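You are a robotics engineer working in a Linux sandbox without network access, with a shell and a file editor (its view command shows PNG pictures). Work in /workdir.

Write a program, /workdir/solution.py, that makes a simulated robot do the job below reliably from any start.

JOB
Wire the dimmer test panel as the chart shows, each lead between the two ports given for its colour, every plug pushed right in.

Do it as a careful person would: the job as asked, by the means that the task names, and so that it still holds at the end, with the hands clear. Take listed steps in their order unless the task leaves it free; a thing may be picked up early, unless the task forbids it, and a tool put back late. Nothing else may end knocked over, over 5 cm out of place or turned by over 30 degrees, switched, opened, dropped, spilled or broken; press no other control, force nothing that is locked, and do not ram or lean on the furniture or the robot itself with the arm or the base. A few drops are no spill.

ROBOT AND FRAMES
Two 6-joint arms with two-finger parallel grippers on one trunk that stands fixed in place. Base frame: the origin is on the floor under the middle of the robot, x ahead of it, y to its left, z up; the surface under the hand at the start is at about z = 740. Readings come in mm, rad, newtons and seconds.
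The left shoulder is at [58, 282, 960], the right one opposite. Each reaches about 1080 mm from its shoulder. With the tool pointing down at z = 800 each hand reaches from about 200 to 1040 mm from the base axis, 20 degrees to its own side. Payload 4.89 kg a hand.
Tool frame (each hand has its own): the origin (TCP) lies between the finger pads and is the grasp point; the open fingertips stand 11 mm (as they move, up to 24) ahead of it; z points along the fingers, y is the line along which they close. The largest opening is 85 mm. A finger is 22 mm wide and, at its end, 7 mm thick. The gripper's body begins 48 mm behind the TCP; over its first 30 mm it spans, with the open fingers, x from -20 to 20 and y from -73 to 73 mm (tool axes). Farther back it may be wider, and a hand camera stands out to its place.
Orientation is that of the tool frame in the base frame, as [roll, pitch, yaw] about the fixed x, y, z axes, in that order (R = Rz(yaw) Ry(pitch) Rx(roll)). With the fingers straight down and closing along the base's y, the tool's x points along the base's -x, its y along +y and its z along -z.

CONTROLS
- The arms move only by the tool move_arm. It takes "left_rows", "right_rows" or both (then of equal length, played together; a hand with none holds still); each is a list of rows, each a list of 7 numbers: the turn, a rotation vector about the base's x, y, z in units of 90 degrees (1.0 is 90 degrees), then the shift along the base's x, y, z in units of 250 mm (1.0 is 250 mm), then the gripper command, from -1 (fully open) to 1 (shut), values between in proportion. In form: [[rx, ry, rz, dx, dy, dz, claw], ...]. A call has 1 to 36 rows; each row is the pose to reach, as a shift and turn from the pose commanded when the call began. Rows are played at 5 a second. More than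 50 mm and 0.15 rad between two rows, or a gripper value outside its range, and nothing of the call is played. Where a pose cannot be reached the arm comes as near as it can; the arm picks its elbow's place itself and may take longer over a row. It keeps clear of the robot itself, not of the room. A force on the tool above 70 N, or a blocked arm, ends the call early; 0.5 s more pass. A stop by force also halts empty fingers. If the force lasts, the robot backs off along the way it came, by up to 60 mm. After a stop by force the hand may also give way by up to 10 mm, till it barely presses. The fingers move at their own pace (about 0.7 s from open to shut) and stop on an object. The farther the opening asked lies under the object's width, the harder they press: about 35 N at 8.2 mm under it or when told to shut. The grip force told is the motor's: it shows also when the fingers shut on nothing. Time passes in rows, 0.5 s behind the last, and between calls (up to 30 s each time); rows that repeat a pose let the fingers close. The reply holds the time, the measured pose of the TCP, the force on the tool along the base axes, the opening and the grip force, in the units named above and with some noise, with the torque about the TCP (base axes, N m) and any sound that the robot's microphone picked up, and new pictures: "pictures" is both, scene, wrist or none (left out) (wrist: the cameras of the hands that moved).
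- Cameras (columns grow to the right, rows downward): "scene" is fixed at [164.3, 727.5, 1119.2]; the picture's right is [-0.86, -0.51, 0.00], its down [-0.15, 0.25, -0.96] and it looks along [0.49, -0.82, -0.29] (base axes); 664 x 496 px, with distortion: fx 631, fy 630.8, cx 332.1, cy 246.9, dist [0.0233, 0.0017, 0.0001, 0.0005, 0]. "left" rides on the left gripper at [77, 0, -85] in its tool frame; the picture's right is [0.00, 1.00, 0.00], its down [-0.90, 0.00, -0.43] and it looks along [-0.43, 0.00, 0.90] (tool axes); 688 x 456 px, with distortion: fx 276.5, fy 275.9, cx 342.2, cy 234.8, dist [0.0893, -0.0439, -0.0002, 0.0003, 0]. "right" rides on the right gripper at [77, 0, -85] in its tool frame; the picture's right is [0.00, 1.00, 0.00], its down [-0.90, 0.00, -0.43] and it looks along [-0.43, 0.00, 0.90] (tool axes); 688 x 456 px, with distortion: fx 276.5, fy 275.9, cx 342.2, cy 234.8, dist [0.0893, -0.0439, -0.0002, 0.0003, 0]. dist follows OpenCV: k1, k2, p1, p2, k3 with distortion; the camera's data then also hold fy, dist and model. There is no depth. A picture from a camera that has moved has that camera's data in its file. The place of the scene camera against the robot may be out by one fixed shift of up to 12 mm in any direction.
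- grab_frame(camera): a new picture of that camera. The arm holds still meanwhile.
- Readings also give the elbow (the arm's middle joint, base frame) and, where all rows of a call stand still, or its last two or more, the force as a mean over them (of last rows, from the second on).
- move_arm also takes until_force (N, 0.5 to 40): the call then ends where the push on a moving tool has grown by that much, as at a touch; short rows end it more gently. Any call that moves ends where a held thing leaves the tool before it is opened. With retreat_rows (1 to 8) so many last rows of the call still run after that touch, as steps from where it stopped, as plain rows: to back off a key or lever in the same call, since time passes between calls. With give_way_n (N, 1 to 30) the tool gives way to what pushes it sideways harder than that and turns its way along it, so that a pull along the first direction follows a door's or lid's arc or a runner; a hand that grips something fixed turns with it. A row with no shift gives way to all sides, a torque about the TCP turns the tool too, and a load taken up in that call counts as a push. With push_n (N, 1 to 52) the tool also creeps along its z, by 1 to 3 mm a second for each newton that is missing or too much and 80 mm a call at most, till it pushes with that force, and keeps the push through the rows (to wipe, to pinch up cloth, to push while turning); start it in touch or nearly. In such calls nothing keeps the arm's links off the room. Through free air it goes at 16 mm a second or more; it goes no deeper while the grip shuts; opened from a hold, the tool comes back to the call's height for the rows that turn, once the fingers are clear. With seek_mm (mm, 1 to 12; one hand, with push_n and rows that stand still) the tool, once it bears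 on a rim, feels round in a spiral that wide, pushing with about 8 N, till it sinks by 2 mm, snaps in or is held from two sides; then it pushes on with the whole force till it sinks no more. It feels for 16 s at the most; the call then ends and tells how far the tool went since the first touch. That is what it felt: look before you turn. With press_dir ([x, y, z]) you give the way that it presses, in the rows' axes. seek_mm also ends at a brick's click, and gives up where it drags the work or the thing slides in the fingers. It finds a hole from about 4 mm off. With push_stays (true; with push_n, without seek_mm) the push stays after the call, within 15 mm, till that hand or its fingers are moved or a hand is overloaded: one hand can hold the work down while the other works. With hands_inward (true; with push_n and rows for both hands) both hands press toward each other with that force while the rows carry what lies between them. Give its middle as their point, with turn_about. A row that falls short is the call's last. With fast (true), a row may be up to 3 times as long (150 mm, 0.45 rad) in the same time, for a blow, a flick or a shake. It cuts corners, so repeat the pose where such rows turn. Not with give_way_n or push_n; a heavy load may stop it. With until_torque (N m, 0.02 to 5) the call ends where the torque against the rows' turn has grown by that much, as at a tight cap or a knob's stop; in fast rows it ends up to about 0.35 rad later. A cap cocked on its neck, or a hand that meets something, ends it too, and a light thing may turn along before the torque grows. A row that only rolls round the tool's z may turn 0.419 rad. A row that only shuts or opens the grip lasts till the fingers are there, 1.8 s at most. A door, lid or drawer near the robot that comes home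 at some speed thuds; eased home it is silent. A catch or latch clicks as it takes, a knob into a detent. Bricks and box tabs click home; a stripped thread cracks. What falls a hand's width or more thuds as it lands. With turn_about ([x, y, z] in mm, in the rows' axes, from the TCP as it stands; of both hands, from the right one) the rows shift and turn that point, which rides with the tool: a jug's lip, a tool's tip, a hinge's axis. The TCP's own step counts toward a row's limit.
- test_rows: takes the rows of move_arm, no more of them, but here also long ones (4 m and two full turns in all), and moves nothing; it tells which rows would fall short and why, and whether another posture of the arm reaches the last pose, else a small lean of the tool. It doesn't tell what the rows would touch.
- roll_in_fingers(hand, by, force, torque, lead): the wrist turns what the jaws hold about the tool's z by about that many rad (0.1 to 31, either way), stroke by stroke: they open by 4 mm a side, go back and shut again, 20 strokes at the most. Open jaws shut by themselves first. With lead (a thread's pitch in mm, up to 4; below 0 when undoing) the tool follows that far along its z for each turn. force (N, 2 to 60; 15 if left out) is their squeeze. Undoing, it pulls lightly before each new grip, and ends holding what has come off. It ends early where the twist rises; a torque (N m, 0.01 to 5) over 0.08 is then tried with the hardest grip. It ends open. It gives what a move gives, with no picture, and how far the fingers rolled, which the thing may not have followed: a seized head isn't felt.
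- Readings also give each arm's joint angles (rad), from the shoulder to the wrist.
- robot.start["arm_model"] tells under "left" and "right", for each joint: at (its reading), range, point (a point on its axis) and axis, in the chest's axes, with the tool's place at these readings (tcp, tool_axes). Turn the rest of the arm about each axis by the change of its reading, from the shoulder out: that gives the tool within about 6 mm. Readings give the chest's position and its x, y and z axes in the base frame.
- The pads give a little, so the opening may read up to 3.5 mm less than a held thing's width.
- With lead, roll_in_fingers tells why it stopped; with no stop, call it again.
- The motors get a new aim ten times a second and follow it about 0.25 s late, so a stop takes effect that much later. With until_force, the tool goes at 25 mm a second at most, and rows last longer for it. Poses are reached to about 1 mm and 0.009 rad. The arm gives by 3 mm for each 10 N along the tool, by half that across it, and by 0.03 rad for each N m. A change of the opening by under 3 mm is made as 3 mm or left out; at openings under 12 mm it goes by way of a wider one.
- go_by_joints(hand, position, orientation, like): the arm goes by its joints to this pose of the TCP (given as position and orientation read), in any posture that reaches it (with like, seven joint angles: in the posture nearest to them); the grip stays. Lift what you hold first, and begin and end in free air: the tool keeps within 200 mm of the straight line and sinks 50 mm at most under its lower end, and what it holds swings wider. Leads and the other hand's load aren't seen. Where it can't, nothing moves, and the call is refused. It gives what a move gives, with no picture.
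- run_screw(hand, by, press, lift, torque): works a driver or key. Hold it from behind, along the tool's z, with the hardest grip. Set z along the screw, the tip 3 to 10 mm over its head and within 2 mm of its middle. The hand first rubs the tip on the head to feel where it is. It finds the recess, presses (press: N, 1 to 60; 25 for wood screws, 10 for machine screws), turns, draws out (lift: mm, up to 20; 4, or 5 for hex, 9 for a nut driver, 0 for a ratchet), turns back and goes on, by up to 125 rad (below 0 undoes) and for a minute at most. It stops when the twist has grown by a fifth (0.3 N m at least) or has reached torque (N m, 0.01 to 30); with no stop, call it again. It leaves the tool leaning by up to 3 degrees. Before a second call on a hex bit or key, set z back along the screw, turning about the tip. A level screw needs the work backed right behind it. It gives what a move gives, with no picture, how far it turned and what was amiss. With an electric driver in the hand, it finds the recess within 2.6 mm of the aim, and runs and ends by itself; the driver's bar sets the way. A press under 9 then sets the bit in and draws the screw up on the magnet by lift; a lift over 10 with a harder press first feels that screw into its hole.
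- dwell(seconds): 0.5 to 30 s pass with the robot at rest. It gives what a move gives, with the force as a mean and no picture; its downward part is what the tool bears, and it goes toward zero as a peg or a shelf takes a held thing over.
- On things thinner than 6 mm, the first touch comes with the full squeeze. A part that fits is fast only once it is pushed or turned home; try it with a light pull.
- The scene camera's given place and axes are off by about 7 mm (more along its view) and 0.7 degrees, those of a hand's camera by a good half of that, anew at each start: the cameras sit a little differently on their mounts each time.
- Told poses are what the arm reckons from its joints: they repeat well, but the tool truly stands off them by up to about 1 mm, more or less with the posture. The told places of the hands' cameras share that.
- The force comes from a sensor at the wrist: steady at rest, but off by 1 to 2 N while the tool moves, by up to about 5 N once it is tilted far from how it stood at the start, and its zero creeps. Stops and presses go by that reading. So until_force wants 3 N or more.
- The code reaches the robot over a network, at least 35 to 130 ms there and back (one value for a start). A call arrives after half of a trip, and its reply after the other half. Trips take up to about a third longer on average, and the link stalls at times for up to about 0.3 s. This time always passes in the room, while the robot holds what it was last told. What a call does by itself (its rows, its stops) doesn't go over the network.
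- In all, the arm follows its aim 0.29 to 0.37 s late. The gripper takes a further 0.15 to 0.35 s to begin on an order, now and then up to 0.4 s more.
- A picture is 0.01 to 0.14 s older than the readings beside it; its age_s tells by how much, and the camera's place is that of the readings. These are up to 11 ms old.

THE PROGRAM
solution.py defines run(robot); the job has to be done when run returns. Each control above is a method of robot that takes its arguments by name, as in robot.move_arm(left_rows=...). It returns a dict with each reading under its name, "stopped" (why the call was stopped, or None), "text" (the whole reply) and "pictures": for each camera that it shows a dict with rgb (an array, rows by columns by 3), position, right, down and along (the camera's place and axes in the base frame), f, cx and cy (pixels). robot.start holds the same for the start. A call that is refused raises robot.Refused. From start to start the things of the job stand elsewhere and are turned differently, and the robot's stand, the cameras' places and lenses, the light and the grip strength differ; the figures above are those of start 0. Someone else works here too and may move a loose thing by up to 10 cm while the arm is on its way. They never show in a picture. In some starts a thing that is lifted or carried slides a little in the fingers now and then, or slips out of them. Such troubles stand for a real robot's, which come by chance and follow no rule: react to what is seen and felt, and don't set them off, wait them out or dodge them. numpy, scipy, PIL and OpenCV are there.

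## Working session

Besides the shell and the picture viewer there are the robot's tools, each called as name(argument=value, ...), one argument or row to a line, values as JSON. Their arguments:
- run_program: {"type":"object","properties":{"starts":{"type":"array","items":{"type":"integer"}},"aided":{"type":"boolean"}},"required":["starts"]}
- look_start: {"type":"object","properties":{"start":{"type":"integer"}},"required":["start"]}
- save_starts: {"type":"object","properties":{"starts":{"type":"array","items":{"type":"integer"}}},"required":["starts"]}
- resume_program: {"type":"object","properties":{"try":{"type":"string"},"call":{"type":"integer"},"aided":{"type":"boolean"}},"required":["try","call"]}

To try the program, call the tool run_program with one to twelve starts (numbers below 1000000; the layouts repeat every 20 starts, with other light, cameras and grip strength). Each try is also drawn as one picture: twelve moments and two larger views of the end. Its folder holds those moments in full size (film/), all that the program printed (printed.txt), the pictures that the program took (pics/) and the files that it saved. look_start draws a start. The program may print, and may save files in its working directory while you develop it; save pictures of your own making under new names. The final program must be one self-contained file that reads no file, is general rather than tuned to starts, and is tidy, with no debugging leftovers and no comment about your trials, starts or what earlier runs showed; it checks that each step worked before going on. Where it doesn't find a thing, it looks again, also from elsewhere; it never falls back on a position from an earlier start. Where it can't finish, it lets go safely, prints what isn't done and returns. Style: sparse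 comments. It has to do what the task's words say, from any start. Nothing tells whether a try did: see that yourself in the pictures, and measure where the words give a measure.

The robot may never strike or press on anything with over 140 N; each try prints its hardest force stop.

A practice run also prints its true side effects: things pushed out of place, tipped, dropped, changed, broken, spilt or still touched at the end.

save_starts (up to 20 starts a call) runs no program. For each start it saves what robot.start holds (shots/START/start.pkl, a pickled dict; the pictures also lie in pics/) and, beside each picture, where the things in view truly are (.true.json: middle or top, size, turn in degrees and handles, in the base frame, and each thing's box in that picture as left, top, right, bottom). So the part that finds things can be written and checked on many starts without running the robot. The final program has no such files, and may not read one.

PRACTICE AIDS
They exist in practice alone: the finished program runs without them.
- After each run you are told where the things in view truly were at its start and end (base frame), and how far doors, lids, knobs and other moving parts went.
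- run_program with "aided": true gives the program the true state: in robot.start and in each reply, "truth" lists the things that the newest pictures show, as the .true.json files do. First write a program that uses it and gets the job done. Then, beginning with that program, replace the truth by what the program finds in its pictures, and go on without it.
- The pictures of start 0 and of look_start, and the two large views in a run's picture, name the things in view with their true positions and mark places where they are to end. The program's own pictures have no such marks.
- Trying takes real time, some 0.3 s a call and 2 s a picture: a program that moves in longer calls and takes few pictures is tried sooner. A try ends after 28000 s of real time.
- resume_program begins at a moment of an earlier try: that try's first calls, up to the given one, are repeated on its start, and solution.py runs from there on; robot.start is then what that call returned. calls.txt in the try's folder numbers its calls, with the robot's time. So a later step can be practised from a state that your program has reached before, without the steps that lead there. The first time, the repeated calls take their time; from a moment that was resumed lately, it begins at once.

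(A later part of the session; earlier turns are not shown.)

```bash
cd /workdir/dev; ls; ls parts; wc -l parts/*.py; ls /workdir/runs | tail -20
```

```text
build.sh
c0.npy
cs.py
e1.py
e2.py
e3.py
e4.py
final.py
geo0.py
gm.py
lib0.py
load.py
mock.py
mont.py
parts
t1.py
t2.py
t3.py
a_base.py
b_view.py
c_plug.py
d_arm.py
e_job.py
rec.py
x_survey.py
  173 parts/a_base.py
  227 parts/b_view.py
  165 parts/c_plug.py
  173 parts/d_arm.py
  535 parts/e_job.py
   74 parts/rec.py
   25 parts/x_survey.py
 1372 total
002_start0
003_start0
004_start0
005_start0
006_start0
007_start0
007_start10
007_start15
007_start17
007_start19
007_start3
008_start0
009_start1
009_start10
009_start15
009_start17
009_start19
009_start3
```

```bash
cd /workdir/dev; cat parts/e_job.py
```

```text
def cable_points(a, b):
    """Rough course of the cable between two plugs."""
    t = np.linspace(0, 1, 30)[:, None]
    ends = a.at(-BODY - SLEEVE), b.at(-BODY - SLEEVE)
    for reach in range(20, 260, 10):
        points = ((1 - t) ** 2 * ((1 + 2 * t) * ends[0] - 3 * t * reach * a.axis)
                  + t ** 2 * ((3 - 2 * t) * ends[1] - 3 * (1 - t) * reach * b.axis))
        if np.linalg.norm(np.diff(points, axis=0), axis=1).sum() > CABLE - 2 * SLEEVE:
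            break
    return points


def raised(pose, height):
    return np.array([*pose[0][:2], max(pose[0][2], height)]), pose[1]


def backed(pose, distance):
    return pose[0] - distance * pose[1][:, 2], pose[1]


def posed(point, place, axes):
    """The tool pose that puts a point of the tool frame at place."""
    return place - axes @ point, axes


class Bench:
    """What is known of the things on the table, and how the hands move and look among them."""

    def __init__(self, robot):
        self.robot, self.readings = robot, dict(robot.start)
        self.arms = [Arm(robot, hand, self.readings) for hand in HANDS]
        self.panel = None
        self.seated = {}
        self.loose = {colour: [] for colour in COLOURS}

    def other(self, arm):
        return self.arms[arm is self.arms[0]]

    def nearer_arm(self, point):
        return self.arms[int(point[1] < 0)]

    def standing(self, colour=None):
        return [Plug(self.panel.socket(port), -UP) for port, held in self.seated.items() if colour in (None, held)]

    def room(self, points):
        """Distance to everything hard."""
        if self.panel is None:
            return points[..., 2] - TABLE_Z - 180
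        local = self.panel.local(points)
        plugs = [segment_distance(points, plug.face, plug.at(-38)) - PLUG_RADIUS for plug in self.standing()]
        return np.min([self.panel.room(points), *(box_distance(local, box) for box in KEEP_OUT), *plugs], 0)

    def cables(self, but=None):
        leads = [(self.standing(colour) + self.loose[colour])[:2] for colour in COLOURS if colour != but]
        return cKDTree(np.vstack([np.zeros((1, 3))] + [cable_points(*ends) for ends in leads if len(ends) == 2]))

    def margins(self, pose, opening, cables):
        """The gripper's distance to hard things and to cables."""
        points = gripper_points(round(opening)) @ pose[1].T + pose[0]
        return self.room(points).min(), cables.query(points, distance_upper_bound=60)[0].min()

    def reaches(self, arm, poses):
        joints = arm.joints
        for pose in poses:
            joints = arm.solve(pose, joints)
            if joints is None or self.room(arm.links(joints)).min() < LINK_RADIUS:
                return False
        return True

    def way_to(self, arm, goal):
        """Waypoints that take the empty hand to goal over whatever is in the way, or None."""
        cables = self.cables()
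        ends = [self.margins(pose, arm.opening, cables) for pose in (arm.aim, goal)]
        wanted = np.min([*ends, (25, 35)], axis=0) - 1.5
        ways = [[goal]] + [[raised(arm.aim, z), raised(goal, z), goal] for z in range(860, 1080, 50)]
        ways.append([raised(arm.aim, 1000), arm.parking, raised(goal, 1000), goal])
        brushing = None
        for way in ways:
            poses = arm.route(way)
            hard, soft = np.min([self.margins(pose, arm.opening, cables) for pose in poses], axis=0) >= wanted
            if hard and self.reaches(arm, poses):
                if soft:
                    return way
                brushing = way
        return brushing

    def travel(self, arm, goal):
        way = self.way_to(arm, goal)
        if way is None:
            raise Trouble(f"the {arm.name} arm has no free way")
        arm.move(*way)

    def park(self, arm):
        if np.linalg.norm(arm.aim[0] - arm.parking[0]) > 5:
            arm.move(*self.way_to(arm, arm.parking) or (raised(arm.aim, 1000), arm.parking))
        arm.grip(85)

    def look(self, arm):
        picture = self.robot.grab_frame(camera=arm.name)["pictures"][arm.name]
        return View(picture, [(*each.pose, each.opening) for each in self.arms], arm.mount)

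    def look_around(self, arm, target, distance):
        """Slanting views of target from three sides, from as near as is safe."""
        self.park(self.other(arm))
        if self.margins(arm.aim, 85, self.cables())[1] < 25:
            arm.move(raised(backed(arm.aim, 40), 960))
        arm.grip(85)
        cables, views = self.cables(), []
        for heading in 180 + arm.side * np.array([-75, 0, 75]):
            for farther, tilt in ((0, -12), (40, -12), (40, 0), (90, -10), (90, 5), (150, 0), (200, 10)):
                pose = camera_pose(target, self.panel.yaw + heading, tilt, distance + farther, -3)
                if min(self.margins(pose, 85, cables)) > 25 and (way := self.way_to(arm, pose)):
                    arm.move(*way)
                    views.append(self.look(arm))
                    break
        if len(views) < 2:
            raise Trouble("there is no place to look from")
        return views

    def survey_panel(self, arm):
        """Finds the panel, and calibrates the arm's camera on its sockets."""
        self.park(self.other(arm))
        for x, y in ((580, 0), (580, 120), (580, -120), (480, 0), (680, 0), (560, 260), (560, -260)):
            self.travel(arm, (np.array([x, y, 1030.0]), tool_axes(180, 5)))
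            if panel := find_panel(self.look(arm)):
                self.panel = panel
                break
        if self.panel is None:
            raise Trouble("the panel isn't to be seen")
        views, farther = [], 160 * bool(self.seated)
        for y, swerve, tilt, distance in ((0, 0, 5, 250), (60, 65, 10, 180), (0, 70, -15, 220),
                                          (0, 0, -20, 200), (0, -70, -15, 220), (-60, -65, 10, 180)):
            middle = self.panel.world([0, y, 0])
            self.travel(arm, camera_pose(middle, self.panel.yaw + 180 + swerve, tilt, distance + farther, 8))
            views.append(self.look(arm))
        arm.mount, arm.panel = calibrate(views, self.panel)
        self.panel = arm.panel

    def study_chart(self, arm):
        """The wiring, once two views agree on it."""
        readings = []
        for y, tilt, distance in ((0, -35, 300), (40, -30, 330), (-40, -40, 320), (110, -35, 340), (-110, -35, 340)):
            middle = self.panel.world([265, y, 60])
            self.travel(arm, camera_pose(middle, self.panel.yaw + 180, tilt, distance, 3))
            if wiring := read_chart(self.look(arm), middle, self.panel.yaw):
                if wiring in readings:
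                    return wiring
                readings.append(wiring)
        if len(readings) != 1:
            raise Trouble("the chart can't be read")
        return readings[0]

    def spot(self, views, colour, middle, reach):
        found = find_plugs(views, self.panel, colour, middle, reach, self.standing())
        return found[:2 - len(self.standing(colour))]

    def survey_leads(self, arm):
        middle = self.panel.world([25, 250 * arm.side, MAT_LEVEL])
        views = self.look_around(arm, middle, 290)
        for colour in COLOURS:
            found = self.loose[colour] + self.spot(views, colour, middle, (190, 130))
            self.loose[colour] = sorted(found, key=lambda plug: -plug.score)[:2]

    def locate(self, colour):
        """Finds the loose plugs of a colour afresh; returns the near views that show them."""
        expected = [plug.middle for plug in self.loose[colour]] or [self.panel.origin]
        places = [self.panel.world([x, y, MAT_LEVEL]) for x, y in SEARCH_PLACES]
        places.sort(key=lambda place: np.linalg.norm(place - expected[0]))
        for place in [min(expected, key=lambda point: point[0])] + places:
            for _ in range(3):
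                views = self.look_around(self.nearer_arm(place), place, 215)
                found = self.spot(views, colour, place, (140, 140))
                if not found:
                    break
                self.loose[colour] = found
                nearest = min((plug.middle for plug in found), key=lambda point: np.linalg.norm(point - place))
                if np.linalg.norm(nearest - place) < 85:
                    return views
                place = nearest
        raise Awkward(f"the {colour} plug isn't to be found")

    def inspect(self):
        """Strikes from the record each plug that isn't seen standing in its socket; returns their ports."""
        arm, views = self.arms[0], []
        for each in self.arms:
            self.park(each)
        for y, swerve, tilt in ((110, -25, -25), (40, 20, -20), (-40, -20, -20), (-110, 25, -25)):
            self.travel(arm, camera_pose(self.panel.world([0, y, 10]), self.panel.yaw + 180 + swerve, tilt, 290))
            views.append(self.look(arm))
        gone = [port for port, colour in self.seated.items() if not stands(views, colour, arm.panel.socket(port))]
        for port in gone:
            self.loose[self.seated.pop(port)].append(Plug(self.panel.socket(port) + 6 * UP, compass(180)))
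        return gone


class Job(Bench):
    def __init__(self, robot):
        super().__init__(robot)
        self.wiring = {}
        self.home = set()

    def rested(self, plug):
        """A plug that lies nearly flat, laid exactly on what is under it."""
        level = {self.panel.surface(plug.at(along)) for along in (PIN, -BODY - SLEEVE)}
        if len(level) == 1 and abs(plug.axis[2]) < 0.12 and plug.middle[2] < min(level) + PLUG_RADIUS + 3:
            return Plug([*plug.face[:2], min(level) + PLUG_RADIUS], plug.axis * (1, 1, 0), plug.score)
        return plug

    @staticmethod
    def grasp_pose(plug, roll, lean, offset):
        """The fingertips end just behind the plug's face, so that it can go right in while it is held."""
        side = turn(np.radians(roll) * plug.axis) @ unit(UP - plug.axis[2] * plug.axis + 1e-6)
        return posed(APEX, plug.at(-3.2) + offset * side, holding_axes(plug.axis, side, lean))

    def plan_grasp(self, arm, colour, plug):
        """(roll, lean, offset, opening) of the best grasp that is clear and in reach, or None."""
        cables, options = self.cables(but=colour), []
        neighbours = [other for plugs in self.loose.values() for other in plugs
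                      if np.linalg.norm(other.middle - plug.middle) > 10]
        for roll, lean, opening in itertools.product(range(-180, 180, 15), (50, 42, 56), (26, 19)):
            for offset in (7.5, 8.5, 9.5, 10.5, 12):
                pose = self.grasp_pose(plug, roll, lean, offset)
                points = np.vstack([gripper_points(width) for width in (12, opening)])
                gaps = self.room(points @ pose[1].T + pose[0]) - 4 * ramp(points[:, 2], 15, -20)
                if not -5 < gaps.min() < 0.7:
                    break
            hard, soft = self.margins(backed(pose, APPROACH), opening, cables)
            if gaps.min() < 0.7 or hard < 5:
                continue
            points = points @ pose[1].T + pose[0]
            beside = min([segment_distance(points, other.tip, other.at(-35)).min() for other in neighbours], default=99)
            heading, swing = swing_twist(pose[1])
            cost = (abs(lean - 50) / 4 + offset / 3 + (26 - opening) / 4 + 2 * np.linalg.norm(swing)
                    + abs(heading % 360 - 180) / 90 + 5 * ramp(beside, 9, 4)
                    + 3 * ramp(min(soft, self.margins(pose, opening, cables)[1]), 20, 0))
            options.append((cost, (roll, lean, offset, opening)))
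        for _, grasp in sorted(options)[:30]:
            pose = self.grasp_pose(plug, *grasp[:3])
            above = backed(pose, APPROACH)
            if self.reaches(arm, arm.route([raised(above, 900), above, pose])):
                return grasp
        return None

    def pick(self, colour):
        """Takes a loose plug of this colour; returns the arm that holds it."""
        views = self.locate(colour)
        for seen in sorted(self.loose[colour], key=lambda plug: plug.middle[0] - 200 * plug.score):
            plug, arm = self.rested(seen), self.nearer_arm(seen.middle)
            if grasp := self.plan_grasp(arm, colour, plug):
                break
        else:
            raise Awkward(f"the {colour} plug can't be taken as it lies")
        self.park(self.other(arm))
        arm.grip(grasp[3])
        self.travel(arm, backed(self.grasp_pose(plug, *grasp[:3]), APPROACH))
        view = self.look(arm)
        if fit_plug([view], self.panel, colour, plug, free_moves(plug, 0.7, 0.04), fine=False).score < 0.45:
            raise Trouble(f"the {colour} plug has moved")
        plug = self.rested(fit_plug(views + [view, view], self.panel, colour, plug, free_moves(plug, 1.5, 0.1)))
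        position, axes = pose = self.grasp_pose(plug, *grasp[:3])
        pose = position + UP * np.clip(0.7 - self.margins(pose, 12, self.cables())[0], 0, 3), axes
        arm.move(backed(pose, 30), pose, step=12)
        arm.take(plug)
        self.loose[colour].remove(seen)
        return arm

    def lane(self, arm, port):
        """The heading from which this hand has the most room at a port."""
        socket, cables, options = self.panel.socket(port), self.cables(), []
        plugs = [plug for plug in self.standing() if np.linalg.norm(plug.face - socket) > 1]
        for swerve in range(-60, 61, 10):
            heading = self.panel.yaw + 180 + swerve
            poses = [posed(APEX, socket + ahead * compass(heading) + height * UP, tool_axes(heading, -52))
                     for ahead, height in ((90, 38), (60, 28), (30, 28), (0, 26), (9, 4))]
            points = np.vstack([gripper_points(22) @ axes.T + position for position, axes in poses[1:]])
            hard = min([segment_distance(points, plug.face, plug.at(-38)).min() for plug in plugs], default=99)
            cost = abs(swerve) / 30 + 20 * ramp(hard - PLUG_RADIUS, 6, -6) + ramp(cables.query(points)[0].min(), 15, 0)
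            options.append((cost, heading, poses))
        options.sort(key=lambda option: option[0])
        for _, heading, poses in options:
            if self.reaches(arm, arm.route([raised(arm.aim, 950), raised(poses[0], 950), *poses])):
                return heading
        return options[0][1]

    def unplug(self, port):
        """Draws a plug out again, so that its lead can be laid anew; returns the arm that holds it."""
        arm = self.nearer_arm(self.panel.socket(port))
        heading = self.lane(arm, port)
        plug = Plug(arm.panel.socket(port), -UP)
        pose = posed(APEX, plug.at(-3.5) + 7.5 * compass(heading), tool_axes(heading, -50))
        self.park(self.other(arm))
        arm.grip(24)
        self.travel(arm, backed(pose, 90))
        self.home.discard(port)
        arm.move(backed(pose, 25), step=12)
        arm.move(pose, step=5)
        arm.take(plug)
        arm.move((pose[0] + 30 * UP, pose[1]), step=3)
        del self.seated[port]
        return arm

    def showing_axes(self, arm):
        """Axes that show the held plug's flank to the other hand, which looks down a little from the side."""
        heading = self.panel.yaw + 180 - SHOW_SWERVE * arm.side
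        return turn(np.radians(SHOW_ROLL) * arm.side * compass(heading)) @ tool_axes(heading, -arm.lean)

    def carry(self, arm, colour, station):
        """Brings the held plug to the station, by a way that leaves the lead's other end clear of the panel."""
        x, y, _ = self.panel.local(arm.held.placed(*arm.aim).tip)
        goal, side = self.panel.local(station)[1], arm.side
        if self.standing(colour):
            way = [(x, y, 45), (np.clip(x, -170, -115), y, 45)]
        elif side * y > 180 and x > -130:
            way = [(x, side * 250, 85), (-270, side * 250, 85), (-250, goal + 30 * side, 70)]
        else:
            way = [(x - 30, y, 290), (-200, goal + 230 * side, 290), (-260, goal + 30 * side, 70)]
        level, showing = tool_axes(swing_twist(arm.aim[1])[0], 0), self.showing_axes(arm)
        goals = [posed(arm.held.tip, self.panel.world(place), level) for place in way]
        goals.append(posed(arm.held.tip, station + self.panel.axes @ (-30, 0, 35), showing))
        arm.move((arm.aim[0] + 25 * UP, arm.aim[1]), *goals, posed(arm.held.tip, station, showing), step=24)

    def trail(self, arm, colour, port):
        """Reckons where the lead's other end lies once this one is in its port."""
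        socket = self.panel.socket(port)
        away = compass(self.panel.yaw + 180 - 62 * arm.side)
        place = socket + 170 * away + (MAT_LEVEL + 10) * UP
        self.loose[colour] = [] if len(self.standing(colour)) == 2 else [Plug(place, away - 0.5 * UP)]

    def measure(self, arm, colour):
        """Finds how the plug sits in the fingers, with the other hand's camera."""
        watcher, guess = self.other(arm), arm.held.placed(*arm.pose)
        heading = self.panel.yaw + 180 + (90 - SHOW_SWERVE) * arm.side
        pose = camera_pose(guess.face, heading, SHOW_ROLL + LENS_ANGLE - 90, 225)
        away = pose[0] + 90 * compass(heading, 50), pose[1]
        self.travel(watcher, away)
        watcher.move(pose)
        view = self.look(watcher)
        watcher.move(away, watcher.parking)
        position, axes = arm.pose
        freedom = np.array([[*2.5 * axes[:, 0], 0, 0, 0], [*2.5 * axes[:, 2], 0, 0, 0], [0, 0, 0, *0.15 * axes[:, 1]]])
        starts = [turn(angle * axes[:, 1]) @ guess.axis for angle in (0, -0.35, 0.35)]
        plug = max((fit_plug([view], self.panel, colour, Plug(guess.at(-18) + 18 * axis, axis), freedom, held=True)
                    for axis in starts), key=lambda fit: fit.score)
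        if plug.score < 0.4:
            raise Trouble(f"the {colour} plug isn't to be seen in the fingers")
        arm.hold(plug.relative(watcher.panel.origin, watcher.panel.axes).placed(arm.panel.origin, arm.panel.axes))
        if not 30 < arm.lean < 63 or (arm.held.tip - APEX) @ arm.held.axis < 11:
            raise Trouble(f"the {colour} plug has slid in the fingers")

    def press(self, arm, point, floor, limit, rest):
        """Goes down till a point of the tool is at floor or the push reaches limit; returns height and push."""
        for _ in range(25):
            height = (arm.pose[0] + arm.pose[1] @ point - arm.panel.origin)[2]
            push = arm.force[2] - rest
            if height < floor or push > limit:
                return height, push
            step = np.clip(min(0.42 * (limit - push) + 0.6, 1.6 * (height - floor) + 0.6), 1, 6)
            arm.nudge(-step * UP)
        raise Trouble("the push meets nothing firm")

    def insert(self, arm, port, heading, offsets):
        """Pushes the held plug into a port; returns whether it went home, or None if it only met the rim."""
        tip, socket, ahead = arm.held.tip, arm.panel.socket(port), compass(heading)
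        axes, across = tool_axes(heading, -arm.lean), compass(heading + 90)
        clear = socket + 14 * UP
        before = posed(tip, clear + 85 * ahead + 10 * UP, axes)
        arm.move(before, step=20)
        arm.move(posed(tip, clear, axes), step=12)
        for x, y in offsets:
            over = posed(tip, socket + x * ahead + y * across + 2.5 * UP, axes)
            arm.move(over, step=4, settle=3)
            arm.aim_at(over)
            rest, arm.sounds = arm.force[2], ""
            if self.press(arm, tip, -3.2, 10, rest)[0] < -2.2:
                floor = max((axes @ (tip - APEX))[2] + 0.5, -PIN - 2)
                height, push = self.press(arm, tip, floor, 21, rest)
                return "snap" in arm.sounds and push > 21 and abs(height + PIN) < 1.3
            arm.move(over, step=3)
        arm.move(posed(tip, clear, axes), before, step=15)
        return None

    def push_home(self, arm, port, heading):
        """Presses on the plug's shoulder; the height of the fingertips tells whether it is home."""
        socket, axes = arm.panel.socket(port), tool_axes(heading, -45)
        arm.move(posed(APEX, socket + 42 * UP, axes), step=8)
        arm.grip(7)
        arm.move(posed(APEX, socket + 39 * UP, axes), step=3, settle=3)
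        rest = arm.force[2]
        for limit in (26, 36, 48):
            height, _ = self.press(arm, APEX, SHOULDER - 3, limit, rest)
            if height < SHOULDER + 0.7:
                break
        arm.move(posed(APEX, socket + 38 * UP, axes), step=5)
        arm.grip(22)
        return abs(height - SHOULDER) < 1.6

    def withdraw(self, arm, heading):
        position, axes = backed(arm.aim, 30)
        arm.move((position, axes), (position + 55 * compass(heading, 20), axes), step=15)

    def plug_in(self, arm, colour, port):
        heading = self.lane(arm, port)
        y = self.panel.local(self.panel.socket(port) + 85 * compass(heading))[1]
        for anchor in self.standing(colour):
            y = np.clip(y, *self.panel.local(anchor.face)[1] + np.array([-190, 190]))
        station = self.panel.world([-108, y, 0])
        self.carry(arm, colour, station)
        for offsets in ([(0, 0)], [(0, 0), (2, 0), (-2, 0)], [(0, 0), (0, 2), (0, -2), (3.5, 0), (-3.5, 0)]):
            self.measure(arm, colour)
            home = self.insert(arm, port, heading, offsets)
            if home is not None:
                break
            arm.move(posed(arm.held.tip, station, self.showing_axes(arm)), step=20)
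        else:
            raise Astray(f"the {colour} plug doesn't find its socket")
        arm.release(22)
        self.seated[port] = colour
        self.trail(arm, colour, port)
        if home or self.push_home(arm, port, heading):
            self.home.add(port)
        self.withdraw(arm, heading)

    def press_again(self, port):
        arm = self.nearer_arm(self.panel.socket(port))
        heading = self.lane(arm, port)
        self.park(self.other(arm))
        arm.grip(22)
        self.travel(arm, posed(APEX, arm.panel.socket(port) + 42 * UP + 80 * compass(heading, 15), tool_axes(heading, -45)))
        if self.push_home(arm, port, heading):
            self.home.add(port)
        self.withdraw(arm, heading)

    def let_go(self, arm, colour):
        """Lays a plug that is still held on the table before the panel, and takes the hand up."""
        arm.aim = arm.pose
        held, arm.held = arm.held, None
        if held:
            x, y, z = self.panel.local(held.placed(*arm.aim).tip)
            if arm.opening > 9.5:
                level = tool_axes(self.panel.yaw + 180, 0)
                y = np.mean([y] + [self.panel.local(plug.face)[1] for plug in self.standing(colour)])
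                with suppress(Trouble):
                    arm.move((arm.aim[0] + max(30 - z, 0) * UP, arm.aim[1]), step=6)
                    arm.move(posed(held.tip, self.panel.world([-150, y, 30]), arm.aim[1]), step=15)
                    arm.move(*(posed(held.tip, self.panel.world([-200, y, z]), level) for z in (30, TABLE_LEVEL + 9)), step=15)
                x = -185
            self.loose[colour].insert(0, Plug(self.panel.world([x, y, MAT_LEVEL]), compass(180, -20)))
        if arm.opening < 22:
            arm.grip(26)
        if self.margins(arm.aim, arm.opening, self.cables())[0] < 120:
            arm.move(backed(arm.aim, 45), step=10)
            arm.move(raised(arm.aim, 900), step=25)

    def recover(self, colour):
        for arm in sorted(self.arms, key=lambda arm: bool(arm.held)):
            with suppress(Trouble):
                self.let_go(arm, colour)
            with suppress(Trouble):
                self.park(arm)

    def advance(self, colour, port):
        """One go at getting a plug of this colour home in a port."""
        if port in self.seated and port not in self.inspect():
            return self.press_again(port)
        try:
            arm = self.pick(colour)
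        except Awkward:
            port = next((port for port, held in self.seated.items() if held == colour), None)
            if port is None:
                raise
            arm = self.unplug(port)
        self.plug_in(arm, colour, port)

    def wire(self, colour):
        for _ in range(10):
            ports = [port for port in self.wiring[colour] if port not in self.home]
            if not ports:
                return
            try:
                self.advance(colour, ports[0])
            except Trouble as trouble:
                print(f"Trying again: {trouble}.")
                self.recover(colour)
                if isinstance(trouble, Astray):
                    with suppress(Trouble):
                        for arm in self.arms:
                            self.survey_panel(arm)

    def order(self):
        """The leads in the order that keeps a back socket's lane free and drags the fewest over others."""
        places = {colour: self.panel.local(plugs[0].middle) for colour, plugs in self.loose.items() if plugs}

        def crowding(colours):
            filled, cost = set(), 0
            for colour in colours:
                near_end = 0 if places.get(colour, UP)[1] > 0 else 4
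                for row, column in self.wiring[colour]:
                    if row == 1 and (0, column) in filled:
                        cost += 10 if column == near_end else 20 if column in (0, 4) else 40
                    filled.add((row, column))
            pairs = itertools.combinations([places[colour] for colour in colours if colour in places], 2)
            return cost + sum(a[1] * b[1] > 0 and b[0] < a[0] for a, b in pairs)

        return min(itertools.permutations(self.wiring), key=crowding)

    def retry(self, step, arm):
        for _ in range(2):
            with suppress(Trouble):
                return step(arm)
        return step(arm)

    def work(self):
        for arm in self.arms:
            self.retry(self.survey_panel, arm)
            self.wiring = self.wiring or self.retry(self.study_chart, arm)
            with suppress(Trouble):
                self.survey_leads(arm)
        order = self.order()
        for _ in range(3):
            for colour in order:
                self.wire(colour)
            self.home -= set(self.inspect())
            if len(self.home) == len(PORTS):
                break


def run(robot):
    job = Job(robot)
    try:
        job.work()
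    except Trouble as trouble:
        print(f"Giving up: {trouble}.")
    job.recover(None)
    undone = [colour for colour in COLOURS if not job.home >= set(job.wiring.get(colour, PORTS))]
    print(f"Not wired: {', '.join(undone)}." if undone else "All leads are wired as the chart shows.")
```

```bash
cd /workdir/dev; cat parts/a_base.py parts/d_arm.py
```

```text
"""Wires the dimmer test panel as its chart shows.

Lengths are in mm. A lying plug is taken with a leaning tool, so that it can be
turned upright; the other hand's camera then measures how it sits in the fingers.
"""
import itertools
from contextlib import suppress
from functools import cached_property, lru_cache

import cv2
import numpy as np
from scipy import ndimage
from scipy.optimize import least_squares
from scipy.spatial import cKDTree
from scipy.spatial.transform import Rotation

UP = np.array([0.0, 0.0, 1.0])
HANDS = ("left", "right")
COLOURS = ("black", "red", "blue", "yellow", "white")

# Panel frame: origin on its top amid the sockets, x to its back, y to its left.
TABLE_Z = 740.0
PANEL_HEIGHT, MAT_LEVEL, TABLE_LEVEL = 45.0, -34.0, -45.0
ROW_PITCH, COLUMN_PITCH, SOCKET_RADIUS = 46.0, 64.0, 9.0
PORTS = [(row, column) for row in (0, 1) for column in range(5)]
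GRID = np.array([[(row - 0.5) * ROW_PITCH, (2 - column) * COLUMN_PITCH, 0.0] for row, column in PORTS])
PANEL_BOX = ((-54, -165, MAT_LEVEL), (136, 165, 0))
PARTS_BOX = ((76, -155, 0), (130, 155, 40))
BOARD_BOX = ((-134, -370, TABLE_LEVEL), (186, 370, MAT_LEVEL))
TABLE_BOX = ((-600, -900, -300), (600, 900, TABLE_LEVEL))
CHART_FOOT, CHART_BOX = (185, 0, TABLE_LEVEL), ((150, -260, TABLE_LEVEL), (500, 260, 230))
# Beside the board the arms keep high, and they keep off the walls.
KEEP_OUT = (((-140, 425, -50), (400, 900, 100)), ((-140, -900, -50), (400, -425, 40)),
            ((-600, -900, -50), (600, -595, 900)), ((385, -900, -50), (900, 900, 900)))

PIN, BODY, SLEEVE, PLUG_RADIUS, CABLE = 14.0, 26.0, 9.5, 6.0, 300.0

# Tool frame: the fingertip edge on the camera's side, and the camera.
APEX = np.array([11.0, 0.0, 24.2])
LENS = np.array([77.0, 0.0, -85.0])
LENS_ANGLE = 25.5

LINK_RADIUS, APPROACH, SHOW_ROLL, SHOW_SWERVE = 54.0, 45.0, 28.0, 8.0
SEARCH_PLACES = ((-140, 0), (-120, 220), (-120, -220), (60, 260), (60, -260), (10, 80), (10, -80), (-270, 120), (-270, -120))
# Height over the panel of fingertips that press on a plug that is home.
SHOULDER = 25.3


class Trouble(Exception):
    """A step didn't work."""


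class Awkward(Trouble):
    """A loose plug can't be found or taken."""


class Astray(Trouble):
    """The panel doesn't seem to be where it was."""


def unit(v):
    v = np.asarray(v, float)
    return v / np.maximum(np.linalg.norm(v, axis=-1, keepdims=True), 1e-9)


def ramp(x, zero, one):
    return np.clip((x - zero) / (one - zero), 0, 1)


def turn(vector):
    return Rotation.from_rotvec(vector).as_matrix()


def turn_between(a, b):
    return Rotation.from_matrix(b @ a.T).as_rotvec()


def compass(heading, elevation=0.0):
    h, e = np.radians([heading, elevation])
    return np.array([np.cos(h) * np.cos(e), np.sin(h) * np.cos(e), np.sin(e)])


def tool_axes(heading, tilt):
    """Fingers down, camera toward heading; a positive tilt swings the fingers to the camera's side."""
    x, z = compass(heading, tilt), compass(heading, tilt - 90)
    return np.column_stack([x, np.cross(z, x), z])


def holding_axes(axis, side, lean):
    """Tool axes for a plug whose pin points along axis, the tool leaning off it toward side."""
    side = unit(side - (side @ axis) * axis)
    s, c = np.sin(np.radians(lean)), np.cos(np.radians(lean))
    x, z = s * axis + c * side, c * axis - s * side
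    return np.column_stack([x, np.cross(z, x), z])


def camera_pose(target, heading, tilt, distance, off_axis=0.0):
    """Tool pose from which the camera sees target, off_axis degrees above the picture's middle."""
    axes = tool_axes(heading, tilt)
    sight = compass(heading, tilt - 90 - LENS_ANGLE + off_axis)
    return target - distance * sight - axes @ LENS, axes


def box_distance(points, box):
    low, high = np.array(box, float)
    over = np.abs(points - (low + high) / 2) - (high - low) / 2
    return np.linalg.norm(np.maximum(over, 0), axis=-1) + np.minimum(over.max(-1), 0)


def segment_distance(points, a, b):
    share = np.clip((points - a) @ (b - a) / max((b - a) @ (b - a), 1e-9), 0, 1)
    return np.linalg.norm(points - a - share[..., None] * (b - a), axis=-1)


def gripper_parts(opening):
    """Convex pieces of the gripper as corner pairs (x, y, z), in the tool frame; fingers first."""
    w = opening / 2
    tip = APEX[2] - 13.2 * (max(opening - 8, 0) / 77) ** 2.3
    sections = [
        [(11, w, tip), (11, w + 7, tip), (11, w + 7, tip - 38), (11, w, tip - 38)],
        [(10, w + 7, tip - 6), (10, w + 14, tip - 6), (10, w + 14, tip - 38), (10, w + 7, tip - 38)],
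        [(14, w, tip - 36), (14, w + 16, tip - 36), (14, w + 36, tip - 46), (10, 67 + w / 5, tip - 94),
         (10, 60 + w / 5, tip - 106), (20, 8, -84)],
    ]
    parts = [np.array([[(x, sign * y, z), (-x, sign * y, z)] for x, y, z in section], float)
             for section in sections for sign in (1, -1)]
    palm = [(15, 26, -49), (15, 43, -85), (15, 43, -102), (15, -43, -102), (15, -43, -85), (15, -26, -49)]
    parts.append(np.array([[(x, y, z), (-x, y, z)] for x, y, z in palm], float))
    rim = [38 * compass(angle)[:2] for angle in range(0, 360, 45)]
    parts.append(np.array([[(x, y, -101), (x, y, -185)] for x, y in rim]))
    block = [(63, -94), (91, -82), (101, -104), (75, -116)]
    parts.append(np.array([[(x, 15, z), (x, -15, z)] for x, z in block], float))
    return parts


@lru_cache
def gripper_points(opening):
    """Points along the edges of the gripper's pieces."""
    points = []
    for part in gripper_parts(opening):
        following = np.roll(part, 1, axis=0)
        for a, b in [*part, *zip(part[:, 0], following[:, 0]), *zip(part[:, 1], following[:, 1])]:
            points.append(np.linspace(a, b, int(np.linalg.norm(b - a) / 9) + 2))
    return np.vstack(points)


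class Panel:
    def __init__(self, origin, yaw):
        self.origin, self.yaw = np.array(origin, float), float(yaw)
        self.axes = turn(np.radians(yaw) * UP)

    def world(self, local):
        return np.asarray(local, float) @ self.axes.T + self.origin

    def local(self, world):
        return (world - self.origin) @ self.axes

    def socket(self, port):
        return self.world(GRID[PORTS.index(port)])

    def room(self, points):
        """Distance to the table, the board, the panel and the chart that leans behind it."""
        local = self.local(points)
        chart = np.maximum((local - CHART_FOOT) @ compass(180, 30), box_distance(local, CHART_BOX))
        return np.min([chart, *(box_distance(local, box) for box in (PANEL_BOX, PARTS_BOX, BOARD_BOX, TABLE_BOX))], 0)

    def surface(self, point):
        """Height of what lies under a point."""
        x, y, _ = self.local(point)
        levels = [high[2] for low, high in (PANEL_BOX, BOARD_BOX) if low[0] < x < high[0] and low[1] < y < high[1]]
        return self.origin[2] + max(levels, default=TABLE_LEVEL)


def swing_twist(axes):
    """Heading of the tool in degrees, and its swing from straight down as seen from that heading."""
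    pivot = np.cross(-UP, axes[:, 2])
    swing = unit(pivot) * np.arctan2(np.linalg.norm(pivot), -axes[2, 2])
    x = turn(-swing) @ axes[:, 0]
    heading = np.degrees(np.arctan2(x[1], x[0]))
    return heading, turn(-np.radians(heading) * UP) @ swing


class Arm:
    """One arm: its model, its readings and its moves."""

    def __init__(self, robot, name, readings):
        self.robot, self.name, self.readings = robot, name, readings
        self.side = 1 if name == "left" else -1
        model, chest = robot.start["arm_model"][name], np.array(robot.start["chest position"])
        self.used = np.flatnonzero(np.linalg.norm(model["axis"], axis=1) > 0.5)
        self.zero, self.limits, self.pivots, self.spins = (
            np.array(model[key], float)[self.used] for key in ("at", "range", "point", "axis"))
        self.pivots += chest
        self.rest = np.array(model["tcp"]) + chest, np.array(model["tool_axes"]).T
        self.mount = np.zeros(6)
        self.aim = self.pose
        self.claw = -1.0
        self.held = self.panel = None
        self.sounds = ""
        self.parking = np.array([450.0, 400.0 * self.side, 1050.0]), tool_axes(180, 0)

    @property
    def pose(self):
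        return (np.array(self.readings[self.name + "_position"], float),
                Rotation.from_euler("xyz", self.readings[self.name + "_orientation"]).as_matrix())

    @property
    def joints(self):
        return np.array(self.readings[self.name + "_joint angles"], float)[self.used]

    @property
    def opening(self):
        return self.readings[self.name + "_grip_width"]

    @property
    def force(self):
        return np.array(self.readings[self.name + "_wrist_force"], float)

    @property
    def lean(self):
        """Angle between the tool and the held plug, in degrees."""
        return np.degrees(np.arctan2(self.held.axis[0], self.held.axis[2]))

    def chain(self, joints):
        """Pivots and axes of the joints and the tool's pose."""
        axes, shift, pivots, spins = np.eye(3), np.zeros(3), [], []
        for pivot, spin, step in zip(self.pivots, self.spins, turn(self.spins * (joints - self.zero)[:, None])):
            pivots.append(axes @ pivot + shift)
            spins.append(axes @ spin)
            axes = axes @ step
            shift = pivots[-1] - axes @ pivot
        return np.array(pivots), np.array(spins), axes @ self.rest[0] + shift, axes @ self.rest[1]

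    def solve(self, pose, joints):
        """Joint angles for a pose near the given ones, or None."""
        for _ in range(25):
            pivots, spins, position, axes = self.chain(joints)
            miss = np.r_[(pose[0] - position) / 300, turn_between(axes, pose[1])]
            if np.abs(miss).max() < 2e-3:
                inside = (joints > self.limits[:, 0] + 0.08) & (joints < self.limits[:, 1] - 0.08)
                return joints if inside.all() and abs(spins[3] @ spins[5]) < 0.94 else None
            jacobian = np.hstack([np.cross(spins, position - pivots) / 300, spins]).T
            step = np.linalg.solve(jacobian.T @ jacobian + 1e-3 * np.eye(6), jacobian.T @ miss)
            joints = joints + step / max(1, np.abs(step).max() / 0.5)
        return None

    def links(self, joints):
        """Middles of balls of about 52 mm radius that fill the forearm and wrist."""
        pivots, spins, position, axes = self.chain(joints)
        hub = pivots[5] - 100 * axes[:, 2]
        return np.vstack([np.linspace(pivots[2], pivots[3], 7), np.linspace(pivots[3], pivots[4], 3),
                          np.linspace(pivots[4], hub, 3), hub - 15 * axes[:, 2], np.linspace(hub, pivots[5], 3)])

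    def line(self, start, goal, step=45.0):
        """Poses from start to goal in rows that may be played; the wrist never winds through its stop."""
        (h0, s0), (h1, s1) = swing_twist(start[1]), swing_twist(goal[1])
        for_heading = []
        for heading, (position, _) in ((h0, start), (h1, goal)):
            reach = position - self.pivots[0]
            rest = np.degrees(np.arctan2(reach[1], reach[0])) + 14 * self.side
            for_heading.append((heading - rest) % 360 + rest)
        h0, h1 = for_heading
        angle = np.radians(abs(h1 - h0)) + np.linalg.norm(s1 - s0)
        count = int(max(np.linalg.norm(goal[0] - start[0]) / step, angle / (0.14 * min(1, step / 25)))) + 1
        return [(start[0] + t * (goal[0] - start[0]),
                 turn(np.radians(h0 + t * (h1 - h0)) * UP) @ turn(s0 + t * (s1 - s0)) @ tool_axes(0, 0))
                for t in np.arange(1, count + 1) / count]

    def route(self, goals, step=45.0):
        poses = [self.aim]
        for goal in goals:
            poses += self.line(poses[-1], goal, step)
        return poses[1:]

    def play(self, poses):
        """Plays poses as rows; returns why the robot stopped early, or None."""
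        for first in range(0, len(poses), 36):
            part = poses[first:first + 36]
            rows = [[*turn_between(self.aim[1], axes) / (np.pi / 2), *(position - self.aim[0]) / 250, self.claw]
                    for position, axes in part]
            try:
                reply = self.robot.move_arm(**{self.name + "_rows": np.array(rows).tolist()})
            except self.robot.Refused as refusal:
                return str(refusal)
            self.readings.update(reply)
            self.sounds += "".join(line for line in reply["text"].splitlines() if "heard" in line)
            self.aim = self.pose if reply["stopped"] else part[-1]
            if reply["stopped"]:
                return reply["stopped"]
        return None

    def check(self, stopped):
        if self.held and self.opening < 9.5:
            raise Trouble(f"the plug has slipped out of the {self.name} hand")
        if stopped and "left the tool" not in stopped:
            raise Trouble(f"the {self.name} arm stopped: {stopped}")

    def move(self, *goals, step=45.0, settle=2):
        """Goes through the goals and checks that it got there."""
        poses = self.route(goals, step)
        stopped = self.play(poses + poses[-1:] * settle)
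        self.check(stopped)
        if stopped:
            nearest = np.argmin([np.linalg.norm(position - self.aim[0]) for position, _ in poses])
            poses = self.route(poses[nearest:nearest + 1], step) + poses[nearest + 1:]
            self.check(self.play(poses + poses[-1:] * settle))
        position, axes = self.pose
        if np.linalg.norm(position - poses[-1][0]) > 6 or np.linalg.norm(turn_between(axes, poses[-1][1])) > 0.06:
            self.aim = self.pose
            raise Trouble(f"the {self.name} arm fell short")

    def nudge(self, shift):
        position, axes = self.aim
        self.check(self.play([(position + share * shift, axes) for share in (0.5, 1, 1, 1)]))

    def aim_at(self, pose):
        """Takes out what the arm's reading is off a pose that it has been sent to."""
        miss = pose[0] - self.pose[0]
        if np.linalg.norm(miss) > 0.4:
            self.nudge(miss)

    def grip(self, opening):
        self.claw = float(np.clip(1 - 2 * opening / 85, -1, 1))
        for _ in range(3):
            if abs(self.opening - opening) < 2.5:
                break
            self.play([self.aim] * 2)
            if opening < self.opening and self.readings[self.name + "_grasp_force"] > 15:
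                break

    def take(self, plug):
        self.grip(0)
        if not 9.5 < self.opening < 14:
            raise Trouble(f"the {self.name} hand missed the plug")
        self.hold(plug)

    def hold(self, plug):
        """Notes where a plug is in the tool; the flat pads keep it in their plane."""
        held = plug.relative(*self.pose)
        self.held = Plug(held.face * (1, 0, 1), held.axis * (1, 0, 1), held.score)

    def release(self, opening):
        self.held = None
        self.grip(opening)
```

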